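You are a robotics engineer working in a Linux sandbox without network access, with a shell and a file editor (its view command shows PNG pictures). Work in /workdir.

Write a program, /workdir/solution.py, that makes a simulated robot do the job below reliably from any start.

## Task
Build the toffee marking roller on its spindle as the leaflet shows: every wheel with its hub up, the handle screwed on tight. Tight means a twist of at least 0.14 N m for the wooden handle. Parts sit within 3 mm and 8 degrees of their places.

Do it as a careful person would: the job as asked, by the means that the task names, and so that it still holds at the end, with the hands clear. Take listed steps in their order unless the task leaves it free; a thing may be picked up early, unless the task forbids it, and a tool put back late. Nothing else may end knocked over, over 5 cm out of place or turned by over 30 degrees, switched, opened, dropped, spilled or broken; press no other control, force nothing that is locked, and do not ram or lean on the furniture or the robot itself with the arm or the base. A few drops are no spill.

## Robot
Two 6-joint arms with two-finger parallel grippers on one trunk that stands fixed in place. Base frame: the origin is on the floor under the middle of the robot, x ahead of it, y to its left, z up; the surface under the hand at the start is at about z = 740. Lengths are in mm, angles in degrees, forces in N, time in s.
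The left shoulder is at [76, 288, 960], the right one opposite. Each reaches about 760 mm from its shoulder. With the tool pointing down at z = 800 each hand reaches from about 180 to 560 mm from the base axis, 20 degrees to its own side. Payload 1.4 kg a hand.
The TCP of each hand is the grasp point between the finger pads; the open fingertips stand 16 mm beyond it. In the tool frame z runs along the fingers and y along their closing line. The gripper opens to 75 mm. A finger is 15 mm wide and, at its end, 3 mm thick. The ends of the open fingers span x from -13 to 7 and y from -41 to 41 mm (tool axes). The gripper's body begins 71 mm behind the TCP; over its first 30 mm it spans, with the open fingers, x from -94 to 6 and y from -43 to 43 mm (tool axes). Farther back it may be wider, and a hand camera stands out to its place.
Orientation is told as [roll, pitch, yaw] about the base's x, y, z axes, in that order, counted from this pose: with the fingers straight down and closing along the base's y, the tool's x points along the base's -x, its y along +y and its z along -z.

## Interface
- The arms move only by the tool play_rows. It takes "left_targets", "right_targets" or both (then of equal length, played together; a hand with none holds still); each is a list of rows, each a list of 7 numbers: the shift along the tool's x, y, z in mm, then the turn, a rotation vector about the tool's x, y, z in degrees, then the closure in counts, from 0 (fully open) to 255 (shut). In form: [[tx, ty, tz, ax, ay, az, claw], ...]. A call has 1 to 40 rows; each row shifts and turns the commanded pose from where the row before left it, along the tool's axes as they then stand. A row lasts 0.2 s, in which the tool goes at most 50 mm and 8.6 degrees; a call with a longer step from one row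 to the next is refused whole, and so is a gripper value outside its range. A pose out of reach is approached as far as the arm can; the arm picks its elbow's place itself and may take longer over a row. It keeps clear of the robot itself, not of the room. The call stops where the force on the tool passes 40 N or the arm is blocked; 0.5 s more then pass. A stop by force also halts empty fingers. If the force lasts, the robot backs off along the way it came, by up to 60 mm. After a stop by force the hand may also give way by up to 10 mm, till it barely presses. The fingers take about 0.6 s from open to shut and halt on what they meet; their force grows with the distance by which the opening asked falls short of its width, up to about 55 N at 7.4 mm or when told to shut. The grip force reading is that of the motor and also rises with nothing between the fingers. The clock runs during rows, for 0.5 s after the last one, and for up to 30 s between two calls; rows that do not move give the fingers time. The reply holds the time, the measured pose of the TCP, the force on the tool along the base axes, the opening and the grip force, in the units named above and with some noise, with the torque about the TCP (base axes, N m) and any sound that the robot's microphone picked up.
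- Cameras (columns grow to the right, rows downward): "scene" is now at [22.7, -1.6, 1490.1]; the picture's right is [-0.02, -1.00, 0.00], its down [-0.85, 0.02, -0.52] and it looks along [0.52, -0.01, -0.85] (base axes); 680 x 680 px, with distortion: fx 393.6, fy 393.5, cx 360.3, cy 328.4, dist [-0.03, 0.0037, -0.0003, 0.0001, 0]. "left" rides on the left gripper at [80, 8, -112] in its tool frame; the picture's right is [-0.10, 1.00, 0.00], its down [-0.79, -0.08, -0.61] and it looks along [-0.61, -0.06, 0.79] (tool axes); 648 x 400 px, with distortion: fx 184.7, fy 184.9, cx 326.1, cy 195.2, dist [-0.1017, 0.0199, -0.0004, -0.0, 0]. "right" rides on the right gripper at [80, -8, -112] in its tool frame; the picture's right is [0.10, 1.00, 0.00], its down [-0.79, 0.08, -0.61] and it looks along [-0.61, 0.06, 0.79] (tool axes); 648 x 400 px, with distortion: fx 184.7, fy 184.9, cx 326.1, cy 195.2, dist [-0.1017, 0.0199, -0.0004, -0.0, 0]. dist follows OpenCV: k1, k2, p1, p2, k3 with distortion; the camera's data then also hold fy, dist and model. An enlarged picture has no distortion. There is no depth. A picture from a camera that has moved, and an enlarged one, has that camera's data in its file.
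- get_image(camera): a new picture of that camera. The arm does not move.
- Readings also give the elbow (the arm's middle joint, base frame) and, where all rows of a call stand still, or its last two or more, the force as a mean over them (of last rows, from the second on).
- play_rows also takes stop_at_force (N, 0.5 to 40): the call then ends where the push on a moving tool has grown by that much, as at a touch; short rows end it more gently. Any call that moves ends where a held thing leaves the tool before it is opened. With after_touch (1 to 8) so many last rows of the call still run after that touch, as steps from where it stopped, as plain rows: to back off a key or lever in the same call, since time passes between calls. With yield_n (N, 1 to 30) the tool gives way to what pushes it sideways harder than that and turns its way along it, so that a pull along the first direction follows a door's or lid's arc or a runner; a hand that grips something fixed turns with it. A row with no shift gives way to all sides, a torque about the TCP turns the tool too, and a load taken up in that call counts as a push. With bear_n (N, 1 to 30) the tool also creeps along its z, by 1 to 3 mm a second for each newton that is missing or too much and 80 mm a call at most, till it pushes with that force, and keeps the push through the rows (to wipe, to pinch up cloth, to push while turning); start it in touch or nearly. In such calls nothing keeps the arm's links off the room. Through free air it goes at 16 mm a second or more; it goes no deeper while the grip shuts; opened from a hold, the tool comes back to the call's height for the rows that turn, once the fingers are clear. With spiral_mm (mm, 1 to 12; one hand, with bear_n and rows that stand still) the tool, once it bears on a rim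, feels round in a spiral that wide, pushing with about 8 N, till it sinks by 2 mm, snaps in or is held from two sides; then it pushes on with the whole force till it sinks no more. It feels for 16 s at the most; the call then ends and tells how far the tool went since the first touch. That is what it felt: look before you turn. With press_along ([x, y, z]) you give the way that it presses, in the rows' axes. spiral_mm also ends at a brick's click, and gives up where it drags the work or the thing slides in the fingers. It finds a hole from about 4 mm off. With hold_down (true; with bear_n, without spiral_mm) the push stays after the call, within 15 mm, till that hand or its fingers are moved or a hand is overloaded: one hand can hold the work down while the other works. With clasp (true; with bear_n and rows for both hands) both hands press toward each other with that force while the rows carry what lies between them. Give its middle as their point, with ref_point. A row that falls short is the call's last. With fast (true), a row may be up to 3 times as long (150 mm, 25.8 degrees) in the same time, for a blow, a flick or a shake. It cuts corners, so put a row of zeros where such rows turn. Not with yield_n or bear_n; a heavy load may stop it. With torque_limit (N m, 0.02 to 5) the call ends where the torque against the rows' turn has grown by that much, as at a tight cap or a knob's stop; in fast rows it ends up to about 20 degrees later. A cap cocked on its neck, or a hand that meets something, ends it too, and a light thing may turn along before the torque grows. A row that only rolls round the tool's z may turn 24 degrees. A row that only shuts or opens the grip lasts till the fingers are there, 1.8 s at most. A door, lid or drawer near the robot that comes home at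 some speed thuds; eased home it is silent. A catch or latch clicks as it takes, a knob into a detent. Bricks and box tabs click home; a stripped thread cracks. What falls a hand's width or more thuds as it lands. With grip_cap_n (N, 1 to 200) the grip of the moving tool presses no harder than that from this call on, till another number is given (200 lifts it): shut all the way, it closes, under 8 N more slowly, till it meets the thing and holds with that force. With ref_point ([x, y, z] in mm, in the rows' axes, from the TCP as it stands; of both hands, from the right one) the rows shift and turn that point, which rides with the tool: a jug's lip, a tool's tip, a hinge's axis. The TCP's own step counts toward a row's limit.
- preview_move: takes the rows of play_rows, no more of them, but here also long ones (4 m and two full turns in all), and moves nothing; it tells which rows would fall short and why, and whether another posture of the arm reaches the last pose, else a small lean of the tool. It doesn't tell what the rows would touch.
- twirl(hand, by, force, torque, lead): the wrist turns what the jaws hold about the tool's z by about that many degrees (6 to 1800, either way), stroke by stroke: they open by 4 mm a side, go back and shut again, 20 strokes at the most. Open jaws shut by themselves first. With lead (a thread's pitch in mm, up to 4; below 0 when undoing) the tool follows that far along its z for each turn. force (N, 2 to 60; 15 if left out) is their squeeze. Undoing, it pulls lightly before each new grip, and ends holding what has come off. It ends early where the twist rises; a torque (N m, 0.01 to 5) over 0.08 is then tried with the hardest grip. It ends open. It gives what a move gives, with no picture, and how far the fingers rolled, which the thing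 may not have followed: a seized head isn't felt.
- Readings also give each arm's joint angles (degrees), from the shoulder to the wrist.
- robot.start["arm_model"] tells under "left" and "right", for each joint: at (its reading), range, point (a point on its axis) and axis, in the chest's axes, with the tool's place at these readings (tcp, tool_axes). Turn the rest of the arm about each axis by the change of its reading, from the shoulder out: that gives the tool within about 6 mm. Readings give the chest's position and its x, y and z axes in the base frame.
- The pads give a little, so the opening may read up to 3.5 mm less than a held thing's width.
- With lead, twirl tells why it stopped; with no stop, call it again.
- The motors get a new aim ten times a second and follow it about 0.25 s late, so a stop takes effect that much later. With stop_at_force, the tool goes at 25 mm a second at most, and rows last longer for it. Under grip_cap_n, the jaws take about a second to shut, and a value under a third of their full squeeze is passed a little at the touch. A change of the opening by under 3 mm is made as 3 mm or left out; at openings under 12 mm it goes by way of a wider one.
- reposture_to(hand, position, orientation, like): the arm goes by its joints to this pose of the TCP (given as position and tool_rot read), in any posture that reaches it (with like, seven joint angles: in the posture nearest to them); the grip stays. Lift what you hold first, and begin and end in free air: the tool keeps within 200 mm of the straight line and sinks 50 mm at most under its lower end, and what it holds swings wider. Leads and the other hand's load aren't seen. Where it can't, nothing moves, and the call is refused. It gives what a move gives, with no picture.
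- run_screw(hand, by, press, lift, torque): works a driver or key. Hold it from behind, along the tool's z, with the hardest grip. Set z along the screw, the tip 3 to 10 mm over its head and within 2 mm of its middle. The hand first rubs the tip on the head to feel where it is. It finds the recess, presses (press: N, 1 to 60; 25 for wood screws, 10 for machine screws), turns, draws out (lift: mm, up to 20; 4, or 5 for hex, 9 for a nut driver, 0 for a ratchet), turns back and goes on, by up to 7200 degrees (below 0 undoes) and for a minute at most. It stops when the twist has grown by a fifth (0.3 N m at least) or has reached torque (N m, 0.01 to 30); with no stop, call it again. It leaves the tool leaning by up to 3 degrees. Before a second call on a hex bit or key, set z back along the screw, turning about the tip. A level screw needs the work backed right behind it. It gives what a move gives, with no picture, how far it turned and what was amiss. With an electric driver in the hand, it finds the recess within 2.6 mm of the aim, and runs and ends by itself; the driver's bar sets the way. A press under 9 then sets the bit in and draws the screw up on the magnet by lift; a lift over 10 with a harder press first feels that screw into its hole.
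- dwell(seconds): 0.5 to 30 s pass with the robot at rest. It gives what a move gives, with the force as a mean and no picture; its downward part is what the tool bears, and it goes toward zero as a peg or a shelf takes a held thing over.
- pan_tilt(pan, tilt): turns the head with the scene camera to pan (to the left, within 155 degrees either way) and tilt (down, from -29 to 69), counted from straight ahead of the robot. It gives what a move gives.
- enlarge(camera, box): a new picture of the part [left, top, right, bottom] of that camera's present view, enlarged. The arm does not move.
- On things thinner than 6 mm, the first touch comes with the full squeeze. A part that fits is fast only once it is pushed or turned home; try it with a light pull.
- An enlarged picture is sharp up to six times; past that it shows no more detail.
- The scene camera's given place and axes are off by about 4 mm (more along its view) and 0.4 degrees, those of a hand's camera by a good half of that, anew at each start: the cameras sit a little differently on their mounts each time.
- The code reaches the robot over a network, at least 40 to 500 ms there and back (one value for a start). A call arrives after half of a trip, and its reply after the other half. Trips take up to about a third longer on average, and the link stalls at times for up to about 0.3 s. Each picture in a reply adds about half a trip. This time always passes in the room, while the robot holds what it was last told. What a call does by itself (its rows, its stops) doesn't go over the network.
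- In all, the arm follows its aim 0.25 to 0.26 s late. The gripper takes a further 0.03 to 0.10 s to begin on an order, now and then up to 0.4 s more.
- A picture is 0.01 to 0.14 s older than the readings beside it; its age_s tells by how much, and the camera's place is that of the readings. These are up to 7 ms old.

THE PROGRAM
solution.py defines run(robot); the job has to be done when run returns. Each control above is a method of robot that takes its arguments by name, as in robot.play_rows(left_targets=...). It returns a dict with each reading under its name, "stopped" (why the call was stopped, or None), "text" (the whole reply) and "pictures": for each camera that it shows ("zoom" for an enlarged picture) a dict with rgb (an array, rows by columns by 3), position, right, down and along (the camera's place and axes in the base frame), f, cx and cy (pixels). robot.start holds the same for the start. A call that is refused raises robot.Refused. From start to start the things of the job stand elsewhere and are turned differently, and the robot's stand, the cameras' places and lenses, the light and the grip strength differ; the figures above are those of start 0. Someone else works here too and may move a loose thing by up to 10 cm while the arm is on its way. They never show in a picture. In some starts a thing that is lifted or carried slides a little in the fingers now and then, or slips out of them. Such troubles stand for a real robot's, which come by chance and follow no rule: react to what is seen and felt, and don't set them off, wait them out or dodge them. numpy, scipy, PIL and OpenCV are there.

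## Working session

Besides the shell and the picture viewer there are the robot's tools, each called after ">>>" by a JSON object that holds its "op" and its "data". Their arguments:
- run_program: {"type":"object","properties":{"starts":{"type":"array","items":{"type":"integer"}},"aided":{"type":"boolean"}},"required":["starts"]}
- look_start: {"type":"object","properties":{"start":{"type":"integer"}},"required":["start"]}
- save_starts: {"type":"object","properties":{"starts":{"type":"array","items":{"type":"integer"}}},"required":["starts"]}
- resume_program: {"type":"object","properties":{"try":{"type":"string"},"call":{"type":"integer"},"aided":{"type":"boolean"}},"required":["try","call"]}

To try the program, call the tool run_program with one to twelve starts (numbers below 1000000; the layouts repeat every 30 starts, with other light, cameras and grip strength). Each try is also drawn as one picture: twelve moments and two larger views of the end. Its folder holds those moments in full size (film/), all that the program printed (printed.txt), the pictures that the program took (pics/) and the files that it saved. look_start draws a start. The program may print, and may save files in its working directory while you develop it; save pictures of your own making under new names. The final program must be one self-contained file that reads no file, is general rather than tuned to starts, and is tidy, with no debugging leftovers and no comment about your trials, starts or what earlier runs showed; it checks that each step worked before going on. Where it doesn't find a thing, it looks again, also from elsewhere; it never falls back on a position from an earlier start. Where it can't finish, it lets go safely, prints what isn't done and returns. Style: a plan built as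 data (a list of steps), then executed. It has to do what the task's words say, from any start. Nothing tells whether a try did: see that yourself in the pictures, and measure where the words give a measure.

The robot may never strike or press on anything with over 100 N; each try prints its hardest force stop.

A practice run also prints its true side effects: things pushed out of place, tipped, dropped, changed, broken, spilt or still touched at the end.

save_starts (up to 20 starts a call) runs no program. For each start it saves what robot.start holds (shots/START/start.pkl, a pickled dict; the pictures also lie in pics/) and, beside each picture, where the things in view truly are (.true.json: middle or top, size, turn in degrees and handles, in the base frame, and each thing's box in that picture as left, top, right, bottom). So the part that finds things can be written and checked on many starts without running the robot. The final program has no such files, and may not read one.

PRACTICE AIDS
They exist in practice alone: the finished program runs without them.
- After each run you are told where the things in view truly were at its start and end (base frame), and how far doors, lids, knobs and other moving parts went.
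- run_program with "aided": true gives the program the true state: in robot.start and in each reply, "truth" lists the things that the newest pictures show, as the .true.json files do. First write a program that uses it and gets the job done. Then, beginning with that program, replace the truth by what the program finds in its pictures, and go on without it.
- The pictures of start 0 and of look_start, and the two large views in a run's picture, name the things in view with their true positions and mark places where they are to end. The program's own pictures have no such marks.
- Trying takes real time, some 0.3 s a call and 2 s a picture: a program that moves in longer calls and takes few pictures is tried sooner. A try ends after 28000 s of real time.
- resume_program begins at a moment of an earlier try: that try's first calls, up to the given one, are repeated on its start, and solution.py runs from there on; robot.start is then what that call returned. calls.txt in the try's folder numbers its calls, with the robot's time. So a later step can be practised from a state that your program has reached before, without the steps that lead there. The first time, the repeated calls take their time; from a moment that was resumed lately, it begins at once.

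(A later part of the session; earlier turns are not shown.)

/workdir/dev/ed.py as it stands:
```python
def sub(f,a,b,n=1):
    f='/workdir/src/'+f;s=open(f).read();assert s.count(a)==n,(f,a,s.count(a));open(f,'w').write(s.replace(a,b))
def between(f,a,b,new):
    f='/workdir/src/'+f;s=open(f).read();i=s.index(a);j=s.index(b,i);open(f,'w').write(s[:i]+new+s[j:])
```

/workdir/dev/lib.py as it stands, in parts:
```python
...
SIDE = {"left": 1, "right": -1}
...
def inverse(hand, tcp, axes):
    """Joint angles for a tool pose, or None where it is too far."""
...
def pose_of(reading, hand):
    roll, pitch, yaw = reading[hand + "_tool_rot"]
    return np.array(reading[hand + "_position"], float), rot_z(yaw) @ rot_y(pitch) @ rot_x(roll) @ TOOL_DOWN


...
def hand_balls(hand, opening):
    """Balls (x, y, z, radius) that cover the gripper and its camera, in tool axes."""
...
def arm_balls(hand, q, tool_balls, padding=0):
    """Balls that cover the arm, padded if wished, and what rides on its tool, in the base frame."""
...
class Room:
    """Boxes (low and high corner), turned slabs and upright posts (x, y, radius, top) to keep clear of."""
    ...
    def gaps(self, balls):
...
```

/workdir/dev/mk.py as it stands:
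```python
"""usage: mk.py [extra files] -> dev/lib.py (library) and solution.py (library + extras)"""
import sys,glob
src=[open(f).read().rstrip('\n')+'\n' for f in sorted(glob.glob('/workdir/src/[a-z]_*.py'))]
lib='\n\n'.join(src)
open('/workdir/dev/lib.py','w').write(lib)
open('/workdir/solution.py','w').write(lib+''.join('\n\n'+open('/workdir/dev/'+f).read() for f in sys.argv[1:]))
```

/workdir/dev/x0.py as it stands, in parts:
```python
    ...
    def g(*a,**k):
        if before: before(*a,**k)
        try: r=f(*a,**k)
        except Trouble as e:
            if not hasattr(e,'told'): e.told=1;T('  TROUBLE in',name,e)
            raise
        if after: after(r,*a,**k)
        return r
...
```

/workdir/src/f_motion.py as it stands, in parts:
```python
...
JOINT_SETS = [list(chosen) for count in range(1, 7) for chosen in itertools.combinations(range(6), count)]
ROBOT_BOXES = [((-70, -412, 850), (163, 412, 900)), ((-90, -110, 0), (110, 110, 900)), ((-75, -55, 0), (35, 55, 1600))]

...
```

```bash
cd /workdir/dev; python3 - <<'E'
import pickle,glob
from lib import *
np.set_printoptions(precision=1,suppress=True,linewidth=200)
for f in sorted(glob.glob('/workdir/runs/02[0-8]*/log.pkl')):
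  log=pickle.load(open(f,'rb'));best=None
  for i,(c,k,r,p) in enumerate(log):
    for h in SIDE:
        if h+'_targets' in k:
            q=inverse(h,*pose_of(r,h))
            if q is None: continue
            B=arm_balls(h,q,hand_balls(h,r[h+'_width']));g=Room().gaps(B);j=g.argmin()
            msg=[r[a] for a in r if 'reach' in a and 'body' in r[a]]
            if msg: print('   ',f.split('/')[3],i+1,h,round(g[j],1),j-len(B),B[j],msg)
            elif best is None or g[j]<best[0]: best=(round(g[j],1),i+1,h,j-len(B),B[j])
  if best and best[0]<28: print(f.split('/')[3],best)
E
(OMP_NUM_THREADS=1 python3 p1.py $(seq 0 14) > /tmp/pa & OMP_NUM_THREADS=1 python3 p1.py $(seq 15 29) > /tmp/pb; wait); cat /tmp/pa /tmp/pb
```

```text
021_start5 (np.float64(26.0), 493, 'left', np.int64(-35), array([197.1,  96. , 819.2,  20. ]))
021_start9 (np.float64(12.5), 254, 'left', np.int64(-21), array([188.5,  12.8, 854.5,  13. ]))
023_start11 (np.float64(17.8), 514, 'left', np.int64(-35), array([195.6, 213.7, 919.2,  20. ]))
023_start14 (np.float64(23.6), 366, 'left', np.int64(-21), array([ 199.6, -178.9,  876.4,   13. ]))
025_start15 (np.float64(10.7), 551, 'left', np.int64(-3), array([213.7, -16.5, 885.1,  40. ]))
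025_start19 (np.float64(26.9), 205, 'right', np.int64(-35), array([207.5, -32.7, 835.2,  20. ]))
025_start22 (np.float64(25.1), 109, 'left', np.int64(-3), array([226.9, -15.6, 912.3,  40. ]))
    028_start104 379 left 7.6 -41 [ 187.6 -177.7  891.2   17. ] ["row 1 (row 1: the arm would meet the robot's body; short by 4.0 mm and 0.0 degrees)"]
    028_start104 391 left 2.3 -41 [ 182.3 -174.5  898.5   17. ] ["row 3 (row 3: the arm would meet the robot's body; short by 3.0 mm and 0.0 degrees)"]
028_start104 (np.float64(2.9), 393, 'left', np.int64(-41), array([ 182.9, -174.7,  899.8,   17. ]))
0 [530 -50] 2s
1 [530 -50] (T handle r0,54,0 ov5 g14 vis1.0/1.0 lk[ 0.  0. 40.] ->[370 -50]) 5s
2 [530 -50] [F h r0,30,-0,0 ov11:28 g47 [ 516 -176]->[370 -90]] 5s
3 [480   0] h:r-20:23 3s
4 [530 -50] h:r-20:31 2s
5 [430   0] 3s
6 [530 -50] 2s
7 [530 -50] (T red r-9,18,16 ov14 g25 vis0.6/0.7 lk[ 0. -1. 40.] ->[ 370 -130]) 6s
8 [480  50] (T blue l-12,15,-11 ov5 g17 vis0.0/0.6 lk[ -1.  -0. 100.] ->[320 -70]) 6s
9 [380   0] b:r49:25 [F h r0,30,-0,0 ov11:28 g124 [ 559 -262]->[ 420 -120]] 5s
10 [480   0] 3s
11 [430   0] h:r-30:29 3s
12 [530 -50] none 2s
13 [480  50] [F h r180,30,-0,0 ov11:28 g77 [ 576 -147]->[360 -70]] 5s
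14 [380   0] [F h r180,-28,8,-1 ov7:20 g30 [488 -26]->[ 380 -160]] 9s
15 [480   0] h:l-20:21 3s
16 [580   0] [F h r180,30,-0,0 ov11:28 g103 [ 421 -278]->[420 -80]] 4s
17 [530 -50] c:r45:32 h:r-20:26 2s
18 [ 580 -100] [F r l-70,58,8,0 ov6:21 g31 [664 -24]->[ 460 -140]] [F r l-52,58,36,0 ov3:3 g36 [753  38]->[460  60]] [F w l22,30,0,0 ov8:27 g30 [565 249]->[420  60]] [F h r180,34,5,0 ov9:25 g30 [ 678 -230]->[420 -60]] 10s
19 [430  50] 3s
20 [480   0] [F h r180,31,0,0 ov11:28 g74 [ 389 -357]->[360 -80]] 5s
21 [430   0] h:r-20:21 3s
22 [380   0] r:r45:25 [F h r180,30,-0,0 ov11:28 g46 [ 309 -111]->[ 340 -120]] 8s
23 [530 -50] b:r45:30 2s
24 [430  50] [F h r0,23,8,-0 ov7:24 g30 [597 -74]->[390 -70]] 7s
25 [530 -50] c:r45:31 [F h r180,30,-0,0 ov11:28 g115 [ 414 -263]->[370 -90]] 5s
26 [480   0] (T blue l-24,26,-10 ov5 g21 vis1.0/1.0 lk[ 0.  0. 40.] ->[360 120]) 6s
27 [480  50] h:l-20:24 3s
28 [530 -50] (T blue r7,25,11 ov5 g13 vis0.0/0.1 lk[ 1. -2. 39.] ->[370  30]) 5s
29 [530 -50] b:r45:27 [F h r180,30,-0,0 ov11:28 g124 [ 428 -405]->[370 -90]] 4s
```

```bash
cd /workdir/dev; python3 - <<'E'
from ed import *
sub('f_motion.py','''ROBOT_BOXES = [((-70, -412, 850), (163, 412, 900)), ((-90, -110, 0), (110, 110, 900)), ((-75, -55, 0), (35, 55, 1600))]''','''ROBOT_BOXES = [((-70, -412, 845), (173, 412, 908)), ((-90, -110, 0), (110, 110, 900)), ((-75, -55, 0), (35, 55, 1600))]''')
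E
python3 mk.py x0.py; (OMP_NUM_THREADS=1 python3 p1.py $(seq 0 14) > /tmp/pa2 & OMP_NUM_THREADS=1 python3 p1.py $(seq 15 29) > /tmp/pb2; wait); diff <(cat /tmp/pa /tmp/pb | sed 's/ [0-9]*s$//') <(cat /tmp/pa2 /tmp/pb2| sed 's/ [0-9]*s$//') | grep "^>"
```

```text
> 9 [380   0] [F b l-60,-21,-10,0 ov5:18 g25 [205   2]->[340 200]] [F h r0,30,-0,0 ov11:28 g115 [ 559 -262]->[ 420 -120]]
> 14 [380   0] r:l49:30 [F h r180,-28,8,-1 ov7:20 g30 [488 -26]->[ 380 -160]]
> 15 [480   0] h:l-20:20
> 16 [580   0] [F h r180,30,-0,0 ov11:28 g92 [ 421 -278]->[420 -80]]
> 20 [480   0] [F h r180,31,0,0 ov11:28 g63 [ 389 -357]->[360 -80]]
> 25 [530 -50] c:r45:31 [F h r180,30,-0,0 ov11:28 g105 [ 414 -263]->[370 -90]]
> 29 [530 -50] b:r45:27 [F h r180,30,-0,0 ov11:28 g114 [ 428 -405]->[370 -90]]
```

>>> {"op": "run_program", "data": {"starts": [104,101,129,115,118,128,112,127,116,138,119,113], "aided": true}}

```text
start 104: the program ran to its end; ended at 1067 s after 620 calls; force stops 0; side effects: none; picture: runs/030_start104/film.png
truly, at the start (base frame, mm): brass marking wheel middle [261.0, -75.0, 747.0], turned 17.0 degrees; long red spacer middle [390.0, -92.0, 753.0], turned -139.0 degrees; brass marking wheel middle [399.0, 202.0, 747.0], turned 88.0 degrees; short blue spacer middle [347.0, -189.0, 747.0], turned 137.0 degrees; brass marking wheel middle [452.0, 118.0, 747.0], turned -110.0 degrees; short blue spacer middle [457.0, -142.0, 747.0], turned -80.0 degrees; brass marking wheel middle [314.0, 132.0, 747.0], turned -161.0 degrees; long red spacer middle [223.0, -189.0, 753.0], turned -57.0 degrees; brass marking wheel middle [294.0, 231.0, 747.0], turned -143.0 degrees; steel collar middle [459.0, -238.0, 745.0], turned -22.0 degrees; wooden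 handle middle [488.0, -26.0, 752.0], turned -50.0 degrees; roller spindle middle [380.0, 0.0, 881.0], turned -90.0 degrees
truly, at the end (base frame, mm): brass marking wheel middle [380.0, 0.0, 937.0], turned 64.0 degrees; brass marking wheel middle [380.0, 0.0, 909.0], turned 78.0 degrees; short blue spacer middle [380.0, 0.0, 923.0], turned 124.0 degrees; brass marking wheel middle [380.0, 0.0, 881.0], turned -162.0 degrees; brass marking wheel middle [381.0, 0.0, 841.0], turned -153.0 degrees; long red spacer middle [380.0, 0.0, 957.0], turned 70.0 degrees; brass marking wheel middle [380.0, 0.0, 977.0], turned -106.0 degrees; steel collar middle [380.0, 0.0, 989.0], turned 13.0 degrees; wooden handle middle [380.0, 0.0, 1037.0], turned -91.0 degrees
The roller is built.

start 101: the program ran to its end; ended at 965 s after 639 calls; force stops 0; side effects: none; picture: runs/030_start101/film.png
truly, at the start (base frame, mm): brass marking wheel middle [335.0, -115.0, 747.0], turned 65.0 degrees; long red spacer middle [598.0, -81.0, 753.0], turned -157.0 degrees; brass marking wheel middle [382.0, 136.0, 747.0], turned 64.0 degrees; short blue spacer middle [553.0, -13.0, 747.0], turned -165.0 degrees; brass marking wheel middle [554.0, 204.0, 747.0], turned 105.0 degrees; short blue spacer middle [295.0, -230.0, 747.0], turned -118.0 degrees; brass marking wheel middle [315.0, 281.0, 747.0], turned -72.0 degrees; long red spacer middle [547.0, 74.0, 753.0], turned -57.0 degrees; brass marking wheel middle [321.0, 25.0, 747.0], turned -136.0 degrees; steel collar middle [685.0, -95.0, 745.0], turned -88.0 degrees; wooden handle middle [238.0, 138.0, 752.0], turned 135.0 degrees; roller spindle middle [430.0, 0.0, 881.0], turned -90.0 degrees
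truly, at the end (base frame, mm): brass marking wheel middle [430.0, 0.0, 909.0], turned 71.0 degrees; long red spacer middle [430.0, 0.0, 861.0], turned -144.0 degrees; brass marking wheel middle [430.0, 0.0, 937.0], turned 50.0 degrees; short blue spacer middle [430.0, 0.0, 895.0], turned -116.0 degrees; brass marking wheel middle [430.0, 0.0, 881.0], turned 67.0 degrees; short blue spacer middle [430.0, 0.0, 923.0], turned -166.0 degrees; brass marking wheel middle [430.0, 0.0, 977.0], turned -126.0 degrees; long red spacer middle [430.0, 0.0, 957.0], turned -47.0 degrees; brass marking wheel middle [430.0, 0.0, 841.0], turned -144.0 degrees; steel collar middle [430.0, 0.0, 989.0], turned -95.0 degrees; wooden handle middle [430.0, 0.0, 1037.0], turned -99.0 degrees
The roller is built.

start 129: the program ran to its end; ended at 1305 s after 676 calls; force stops 0; side effects: none; picture: runs/030_start129/film.png
truly, at the start (base frame, mm): brass marking wheel middle [493.0, 219.0, 747.0], turned 150.0 degrees; long red spacer middle [463.0, 52.0, 753.0], turned 104.0 degrees; brass marking wheel middle [419.0, 323.0, 747.0], turned -12.0 degrees; short blue spacer middle [501.0, -186.0, 747.0], turned -51.0 degrees; brass marking wheel middle [395.0, 119.0, 747.0], turned -5.0 degrees; short blue spacer middle [205.0, 2.0, 747.0], turned 163.0 degrees; brass marking wheel middle [503.0, -71.0, 747.0], turned -40.0 degrees; long red spacer middle [284.0, -12.0, 753.0], turned -164.0 degrees; brass marking wheel middle [253.0, 237.0, 747.0], turned -124.0 degrees; steel collar middle [279.0, -203.0, 745.0], turned 74.0 degrees; wooden handle middle [559.0, -262.0, 752.0], turned 168.0 degrees; roller spindle middle [380.0, 0.0, 881.0], turned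 -90.0 degrees
truly, at the end (base frame, mm): brass marking wheel middle [380.0, 0.0, 881.0], turned 105.0 degrees; long red spacer middle [380.0, 0.0, 957.0], turned 162.0 degrees; brass marking wheel middle [380.0, 0.0, 841.0], turned -78.0 degrees; brass marking wheel middle [380.0, 0.0, 937.0], turned -45.0 degrees; short blue spacer middle [380.0, 0.0, 923.0], turned 127.0 degrees; brass marking wheel middle [380.0, 0.0, 909.0], turned -21.0 degrees; long red spacer middle [380.0, 0.0, 861.0], turned -163.0 degrees; brass marking wheel middle [380.0, 0.0, 977.0], turned -177.0 degrees; steel collar middle [380.0, 0.0, 989.0], turned 98.0 degrees; wooden handle middle [380.0, 0.0, 1037.0], turned -94.0 degrees
The roller is built.

start 115: the program ran to its end; ended at 1187 s after 796 calls; force stops 0; side effects: none; picture: runs/030_start115/film.png
truly, at the start (base frame, mm): brass marking wheel middle [460.0, 61.0, 747.0], turned -83.0 degrees; long red spacer middle [566.0, -166.0, 753.0], turned 89.0 degrees; brass marking wheel middle [631.0, 161.0, 747.0], turned 46.0 degrees; short blue spacer middle [657.0, -301.0, 747.0], turned 26.0 degrees; brass marking wheel middle [526.0, 298.0, 747.0], turned -173.0 degrees; short blue spacer middle [440.0, -153.0, 747.0], turned 130.0 degrees; brass marking wheel middle [355.0, 8.0, 747.0], turned -2.0 degrees; long red spacer middle [440.0, -31.0, 753.0], turned -127.0 degrees; brass marking wheel middle [351.0, 153.0, 747.0], turned -125.0 degrees; steel collar middle [645.0, -64.0, 745.0], turned -131.0 degrees; wooden handle middle [414.0, -263.0, 752.0], turned -37.0 degrees; roller spindle middle [530.0, -50.0, 881.0], turned -90.0 degrees
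truly, at the end (base frame, mm): brass marking wheel middle [530.0, -50.0, 881.0], turned -98.0 degrees; long red spacer middle [530.0, -50.0, 957.0], turned 52.0 degrees; brass marking wheel middle [530.0, -50.0, 977.0], turned 21.0 degrees; short blue spacer middle [530.0, -50.0, 895.0], turned 57.0 degrees; brass marking wheel middle [530.0, -50.0, 937.0], turned 140.0 degrees; short blue spacer middle [530.0, -50.0, 923.0], turned 94.0 degrees; brass marking wheel middle [530.0, -50.0, 841.0], turned -11.0 degrees; long red spacer middle [530.0, -50.0, 861.0], turned -119.0 degrees; brass marking wheel middle [530.0, -50.0, 909.0], turned -155.0 degrees; steel collar middle [530.0, -50.0, 989.0], turned -155.0 degrees; wooden handle middle [530.0, -50.0, 1037.0], turned 165.0 degrees
[532] the wooden handle is no longer where it was
[616] the handle did not go onto the rod
[651] the handle did not go onto the rod
[672] the handle did not go onto the rod
The roller is built.

start 118: the program ran to its end; ended at 1112 s after 677 calls; force stops 0; side effects: none; picture: runs/030_start118/film.png
truly, at the start (base frame, mm): brass marking wheel middle [389.0, -72.0, 747.0], turned -30.0 degrees; long red spacer middle [510.0, -284.0, 753.0], turned 93.0 degrees; brass marking wheel middle [394.0, 119.0, 747.0], turned 143.0 degrees; brass marking wheel middle [630.0, 155.0, 747.0], turned 57.0 degrees; short blue spacer middle [447.0, -232.0, 747.0], turned -23.0 degrees; brass marking wheel middle [545.0, 70.0, 747.0], turned -84.0 degrees; long red spacer middle [670.0, -83.0, 753.0], turned -75.0 degrees; brass marking wheel middle [496.0, 265.0, 747.0], turned -65.0 degrees; steel collar middle [653.0, -230.0, 745.0], turned 55.0 degrees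; wooden handle middle [360.0, -212.0, 752.0], turned -95.0 degrees; roller spindle middle [530.0, -50.0, 881.0], turned -90.0 degrees
truly, at the end (base frame, mm): brass marking wheel middle [531.0, -50.0, 841.0], turned -44.0 degrees; long red spacer middle [530.0, -50.0, 957.0], turned 114.0 degrees; brass marking wheel middle [530.0, -50.0, 881.0], turned 122.0 degrees; brass marking wheel middle [530.0, -50.0, 977.0], turned 34.0 degrees; short blue spacer middle [530.0, -50.0, 895.0], turned -4.0 degrees; brass marking wheel middle [530.0, -50.0, 909.0], turned -63.0 degrees; long red spacer middle [531.0, -50.0, 861.0], turned -80.0 degrees; brass marking wheel middle [530.0, -50.0, 937.0], turned -73.0 degrees; steel collar middle [530.0, -50.0, 989.0], turned 74.0 degrees; wooden handle middle [530.0, -50.0, 1037.0], turned -108.0 degrees
[377] the fingers did not get around the marking wheel
The roller is built.

start 128: the program ran to its end; ended at 1072 s after 675 calls; force stops 0; side effects: none; picture: runs/030_start128/film.png
truly, at the start (base frame, mm): brass marking wheel middle [493.0, 276.0, 747.0], turned -149.0 degrees; long red spacer middle [390.0, -131.0, 753.0], turned -79.0 degrees; brass marking wheel middle [387.0, 140.0, 747.0], turned -140.0 degrees; short blue spacer middle [505.0, -167.0, 747.0], turned -134.0 degrees; brass marking wheel middle [580.0, -100.0, 747.0], turned 174.0 degrees; short blue spacer middle [556.0, 47.0, 747.0], turned 46.0 degrees; brass marking wheel middle [344.0, 267.0, 747.0], turned 160.0 degrees; long red spacer middle [431.0, -47.0, 753.0], turned -103.0 degrees; brass marking wheel middle [322.0, 27.0, 747.0], turned -87.0 degrees; steel collar middle [509.0, 174.0, 745.0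], turned 72.0 degrees; wooden handle middle [375.0, -227.0, 752.0], turned -163.0 degrees; roller spindle middle [480.0, 50.0, 881.0], turned -90.0 degrees
truly, at the end (base frame, mm): brass marking wheel middle [480.0, 50.0, 909.0], turned -176.0 degrees; long red spacer middle [480.0, 50.0, 957.0], turned -57.0 degrees; brass marking wheel middle [481.0, 50.0, 881.0], turned -141.0 degrees; short blue spacer middle [480.0, 50.0, 923.0], turned -141.0 degrees; brass marking wheel middle [480.0, 50.0, 937.0], turned -165.0 degrees; short blue spacer middle [480.0, 50.0, 895.0], turned 21.0 degrees; brass marking wheel middle [480.0, 50.0, 977.0], turned -177.0 degrees; long red spacer middle [481.0, 50.0, 861.0], turned -105.0 degrees; brass marking wheel middle [481.0, 50.0, 841.0], turned -105.0 degrees; steel collar middle [480.0, 50.0, 989.0], turned 55.0 degrees; wooden handle middle [480.0, 50.0, 1037.0], turned -96.0 degrees
[73] there is no free way for the left arm
[267] the marking wheel is no longer where it was
The roller is built.

start 112: the program ran to its end; ended at 1134 s after 652 calls; force stops 0; side effects: none; picture: runs/030_start112/film.png
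truly, at the start (base frame, mm): brass marking wheel middle [320.0, 239.0, 747.0], turned 126.0 degrees; long red spacer middle [251.0, -103.0, 753.0], turned 53.0 degrees; brass marking wheel middle [343.0, 344.0, 747.0], turned 111.0 degrees; short blue spacer middle [533.0, 1.0, 747.0], turned 104.0 degrees; brass marking wheel middle [519.0, -111.0, 747.0], turned 70.0 degrees; short blue spacer middle [362.0, -218.0, 747.0], turned 20.0 degrees; brass marking wheel middle [495.0, 283.0, 747.0], turned -89.0 degrees; long red spacer middle [356.0, -106.0, 753.0], turned 48.0 degrees; brass marking wheel middle [343.0, 132.0, 747.0], turned 22.0 degrees; steel collar middle [242.0, -243.0, 745.0], turned 126.0 degrees; wooden handle middle [309.0, -111.0, 752.0], turned 79.0 degrees; roller spindle middle [380.0, 0.0, 881.0], turned -90.0 degrees
truly, at the end (base frame, mm): brass marking wheel middle [380.0, 0.0, 977.0], turned 149.0 degrees; long red spacer middle [380.0, 0.0, 861.0], turned 77.0 degrees; brass marking wheel middle [380.0, 0.0, 909.0], turned -6.0 degrees; short blue spacer middle [380.0, 0.0, 895.0], turned 87.0 degrees; brass marking wheel middle [380.0, 0.0, 841.0], turned 86.0 degrees; short blue spacer middle [380.0, 0.0, 923.0], turned 14.0 degrees; brass marking wheel middle [380.0, 0.0, 937.0], turned -119.0 degrees; long red spacer middle [380.0, 0.0, 957.0], turned -27.0 degrees; brass marking wheel middle [380.0, 0.0, 881.0], turned 14.0 degrees; steel collar middle [380.0, 0.0, 989.0], turned -148.0 degrees; wooden handle middle [380.0, 0.0, 1037.0], turned 177.0 degrees
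The roller is built.

start 127: the program ran to its end; ended at 1131 s after 752 calls; force stops 0; side effects: none; picture: runs/030_start127/film.png
truly, at the start (base frame, mm): brass marking wheel middle [460.0, 107.0, 747.0], turned 29.0 degrees; long red spacer middle [608.0, -81.0, 753.0], turned 27.0 degrees; brass marking wheel middle [414.0, 283.0, 747.0], turned 91.0 degrees; short blue spacer middle [377.0, 176.0, 747.0], turned -121.0 degrees; brass marking wheel middle [534.0, -164.0, 747.0], turned 113.0 degrees; short blue spacer middle [547.0, -276.0, 747.0], turned -73.0 degrees; brass marking wheel middle [623.0, 25.0, 747.0], turned 10.0 degrees; long red spacer middle [465.0, -173.0, 753.0], turned -75.0 degrees; brass marking wheel middle [408.0, -16.0, 747.0], turned 44.0 degrees; steel collar middle [464.0, -319.0, 745.0], turned 152.0 degrees; wooden handle middle [579.0, -359.0, 752.0], turned 73.0 degrees
truly, at the end (base frame, mm): brass marking wheel middle [530.0, -50.0, 909.0], turned 27.0 degrees; long red spacer middle [530.0, -50.0, 957.0], turned -24.0 degrees; brass marking wheel middle [530.0, -50.0, 937.0], turned 58.0 degrees; brass marking wheel middle [530.0, -50.0, 881.0], turned 135.0 degrees; short blue spacer middle [530.0, -50.0, 895.0], turned -45.0 degrees; brass marking wheel middle [530.0, -50.0, 977.0], turned 21.0 degrees; long red spacer middle [530.0, -50.0, 861.0], turned -70.0 degrees; brass marking wheel middle [531.0, -50.0, 841.0], turned 27.0 degrees; steel collar middle [530.0, -50.0, 989.0], turned -179.0 degrees; wooden handle middle [530.0, -50.0, 1037.0], turned -108.0 degrees
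[88] stopped in row 1 (right hand): the held thing left the tool; the commanded pose is now the measured one
[123] stopped in row 4 (right hand): the held thing left the tool; the commanded pose is now the measured one
[145] stopped in row 5 (left hand): the held thing left the tool; the commanded pose is now the measured one
[353] stopped in row 6 (right hand): the held thing left the tool; the commanded pose is now the measured one
The roller is built.

start 116: the program ran to its end; ended at 1085 s after 675 calls; force stops 0; side effects: none; picture: runs/030_start116/film.png
truly, at the start (base frame, mm): brass marking wheel middle [537.0, -88.0, 747.0], turned -86.0 degrees; long red spacer middle [426.0, -290.0, 753.0], turned -68.0 degrees; brass marking wheel middle [464.0, 217.0, 747.0], turned -113.0 degrees; short blue spacer middle [576.0, 4.0, 747.0], turned 34.0 degrees; brass marking wheel middle [559.0, 115.0, 747.0], turned 157.0 degrees; short blue spacer middle [499.0, -180.0, 747.0], turned 61.0 degrees; brass marking wheel middle [356.0, 26.0, 747.0], turned 101.0 degrees; long red spacer middle [656.0, -175.0, 753.0], turned -104.0 degrees; brass marking wheel middle [474.0, 313.0, 747.0], turned 176.0 degrees; steel collar middle [418.0, -195.0, 745.0], turned 130.0 degrees; wooden handle middle [521.0, -261.0, 752.0], turned 122.0 degrees; roller spindle middle [480.0, 0.0, 881.0], turned -90.0 degrees
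truly, at the end (base frame, mm): brass marking wheel middle [480.0, 0.0, 977.0], turned -101.0 degrees; long red spacer middle [480.0, 0.0, 861.0], turned -39.0 degrees; brass marking wheel middle [480.0, 0.0, 881.0], turned -147.0 degrees; short blue spacer middle [480.0, 0.0, 923.0], turned 90.0 degrees; brass marking wheel middle [480.0, 0.0, 937.0], turned 157.0 degrees; short blue spacer middle [480.0, 0.0, 895.0], turned 69.0 degrees; brass marking wheel middle [480.0, 0.0, 841.0], turned 105.0 degrees; long red spacer middle [480.0, 0.0, 957.0], turned -67.0 degrees; brass marking wheel middle [480.0, 0.0, 909.0], turned 141.0 degrees; steel collar middle [480.0, 0.0, 989.0], turned 143.0 degrees; wooden handle middle [480.0, 0.0, 1037.0], turned -102.0 degrees
[376] stopped in row 6 (left hand): the held thing left the tool; the commanded pose is now the measured one
The roller is built.

start 138: the program ran to its end; ended at 1190 s after 775 calls; force stops 0; side effects: none; picture: runs/030_start138/film.png
truly, at the start (base frame, mm): brass marking wheel middle [544.0, -238.0, 747.0], turned 99.0 degrees; long red spacer middle [753.0, 38.0, 753.0], turned -4.0 degrees; brass marking wheel middle [391.0, 101.0, 747.0], turned 148.0 degrees; short blue spacer middle [409.0, -199.0, 747.0], turned -106.0 degrees; brass marking wheel middle [539.0, 111.0, 747.0], turned -53.0 degrees; short blue spacer middle [459.0, -246.0, 747.0], turned -8.0 degrees; brass marking wheel middle [432.0, -39.0, 747.0], turned -169.0 degrees; long red spacer middle [664.0, -24.0, 753.0], turned 172.0 degrees; brass marking wheel middle [565.0, 249.0, 747.0], turned 48.0 degrees; steel collar middle [708.0, -162.0, 745.0], turned 147.0 degrees; wooden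 handle middle [678.0, -230.0, 752.0], turned -24.0 degrees; roller spindle middle [580.0, -100.0, 881.0], turned -90.0 degrees
truly, at the end (base frame, mm): brass marking wheel middle [580.0, -100.0, 881.0], turned 112.0 degrees; long red spacer middle [580.0, -100.0, 957.0], turned -20.0 degrees; brass marking wheel middle [580.0, -100.0, 909.0], turned 121.0 degrees; short blue spacer middle [580.0, -100.0, 895.0], turned -102.0 degrees; brass marking wheel middle [580.0, -100.0, 937.0], turned -77.0 degrees; short blue spacer middle [580.0, -100.0, 923.0], turned 9.0 degrees; brass marking wheel middle [580.0, -100.0, 841.0], turned 170.0 degrees; long red spacer middle [580.0, -100.0, 861.0], turned 173.0 degrees; brass marking wheel middle [580.0, -100.0, 977.0], turned -25.0 degrees; steel collar middle [580.0, -100.0, 989.0], turned 155.0 degrees; wooden handle middle [580.0, -100.0, 1037.0], turned -117.0 degrees
The roller is built.

start 119: the program ran to its end; ended at 996 s after 634 calls; force stops 0; side effects: none; picture: runs/030_start119/film.png
truly, at the start (base frame, mm): brass marking wheel middle [405.0, 115.0, 747.0], turned -2.0 degrees; long red spacer middle [532.0, -277.0, 753.0], turned -117.0 degrees; brass marking wheel middle [374.0, 283.0, 747.0], turned -136.0 degrees; short blue spacer middle [362.0, -217.0, 747.0], turned 178.0 degrees; brass marking wheel middle [486.0, -133.0, 747.0], turned -162.0 degrees; short blue spacer middle [601.0, -95.0, 747.0], turned -68.0 degrees; brass marking wheel middle [660.0, -5.0, 747.0], turned 32.0 degrees; long red spacer middle [425.0, -210.0, 753.0], turned 6.0 degrees; brass marking wheel middle [597.0, 213.0, 747.0], turned -2.0 degrees; steel collar middle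 [382.0, -25.0, 745.0], turned -48.0 degrees; wooden handle middle [428.0, -405.0, 752.0], turned 19.0 degrees; roller spindle middle [530.0, -50.0, 881.0], turned -90.0 degrees
truly, at the end (base frame, mm): brass marking wheel middle [530.0, -50.0, 841.0], turned -25.0 degrees; long red spacer middle [530.0, -50.0, 861.0], turned -95.0 degrees; brass marking wheel middle [530.0, -50.0, 977.0], turned 143.0 degrees; short blue spacer middle [530.0, -50.0, 895.0], turned 144.0 degrees; brass marking wheel middle [530.0, -50.0, 909.0], turned -155.0 degrees; brass marking wheel middle [530.0, -50.0, 937.0], turned 31.0 degrees; long red spacer middle [530.0, -50.0, 957.0], turned 19.0 degrees; brass marking wheel middle [530.0, -50.0, 881.0], turned -41.0 degrees; steel collar middle [530.0, -50.0, 989.0], turned -43.0 degrees; wooden handle middle [530.0, -50.0, 1037.0], turned -176.0 degrees
The roller is built.

start 113: the program ran to its end; ended at 994 s after 603 calls; force stops 0; side effects: none; picture: runs/030_start113/film.png
truly, at the start (base frame, mm): brass marking wheel middle [434.0, -106.0, 747.0], turned -9.0 degrees; long red spacer middle [450.0, -41.0, 753.0], turned 162.0 degrees; brass marking wheel middle [370.0, 85.0, 747.0], turned -121.0 degrees; short blue spacer middle [613.0, -94.0, 747.0], turned -144.0 degrees; brass marking wheel middle [479.0, 63.0, 747.0], turned -122.0 degrees; short blue spacer middle [488.0, -185.0, 747.0], turned -76.0 degrees; brass marking wheel middle [575.0, 220.0, 747.0], turned -89.0 degrees; long red spacer middle [502.0, -237.0, 753.0], turned 152.0 degrees; brass marking wheel middle [582.0, 52.0, 747.0], turned -165.0 degrees; steel collar middle [667.0, -127.0, 745.0], turned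 68.0 degrees; wooden handle middle [332.0, -23.0, 752.0], turned -106.0 degrees; roller spindle middle [530.0, -50.0, 881.0], turned -90.0 degrees
truly, at the end (base frame, mm): brass marking wheel middle [530.0, -50.0, 841.0], turned -11.0 degrees; long red spacer middle [530.0, -50.0, 957.0], turned 158.0 degrees; brass marking wheel middle [530.0, -50.0, 881.0], turned -142.0 degrees; brass marking wheel middle [530.0, -50.0, 909.0], turned -83.0 degrees; short blue spacer middle [530.0, -50.0, 895.0], turned -67.0 degrees; brass marking wheel middle [530.0, -50.0, 977.0], turned -115.0 degrees; long red spacer middle [530.0, -50.0, 861.0], turned 98.0 degrees; brass marking wheel middle [530.0, -50.0, 937.0], turned 176.0 degrees; steel collar middle [530.0, -50.0, 989.0], turned 77.0 degrees; wooden handle middle [530.0, -50.0, 1037.0], turned -110.0 degrees
The roller is built.
```

```bash
cd /workdir/dev; ls; wc -l ../src/*; ls .. ; cat tr.sh
```

```text
build.sh
cam.py
e1.py
e10.py
e11.py
e12.py
e2.py
e3.py
e4.py
e5.py
e6.py
e7.py
e8.py
e9.py
ed.py
ev.py
final_027.py
fit.py
kin.py
kin0.py
lg.py
lg2.py
lg3.py
lg4.py
lib.py
mk.py
mont.py
mv.py
off.py
p1.py
p2.py
p3.py
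plan.py
plot.py
replay.py
s1.py
s2.py
s3.py
s4.py
s5.py
s6.py
sc.py
src_025
t1.py
t2.py
t3.py
t4.py
tr.sh
vis.py
x0.py
x1.py
x2.py
x3.py
x4.py
x5.py
y1.py
y2.py
   135 ../src/a_geometry.py
   248 ../src/b_camera.py
   159 ../src/c_estimate.py
    89 ../src/d_things.py
   218 ../src/e_finding.py
   277 ../src/f_motion.py
   189 ../src/g_bench.py
   273 ../src/h_choosing.py
   512 ../src/i_builder.py
    61 ../src/j_main.py
  2161 total
__pycache__
dev
pics
runs
shots
solution.py
src
start0
#!/bin/bash
# tr.sh run from to
awk -v a=$2 -v b=$3 '{n=$1;gsub(/[][]/,"",n); if($1 !~ /^\[[0-9]+\]$/ && p || n+0>=a && n+0<=b) {print;p=1} else p=0}' /workdir/runs/$1/trace.txt | sed 's/  */ /g' | cut -c1-170
```

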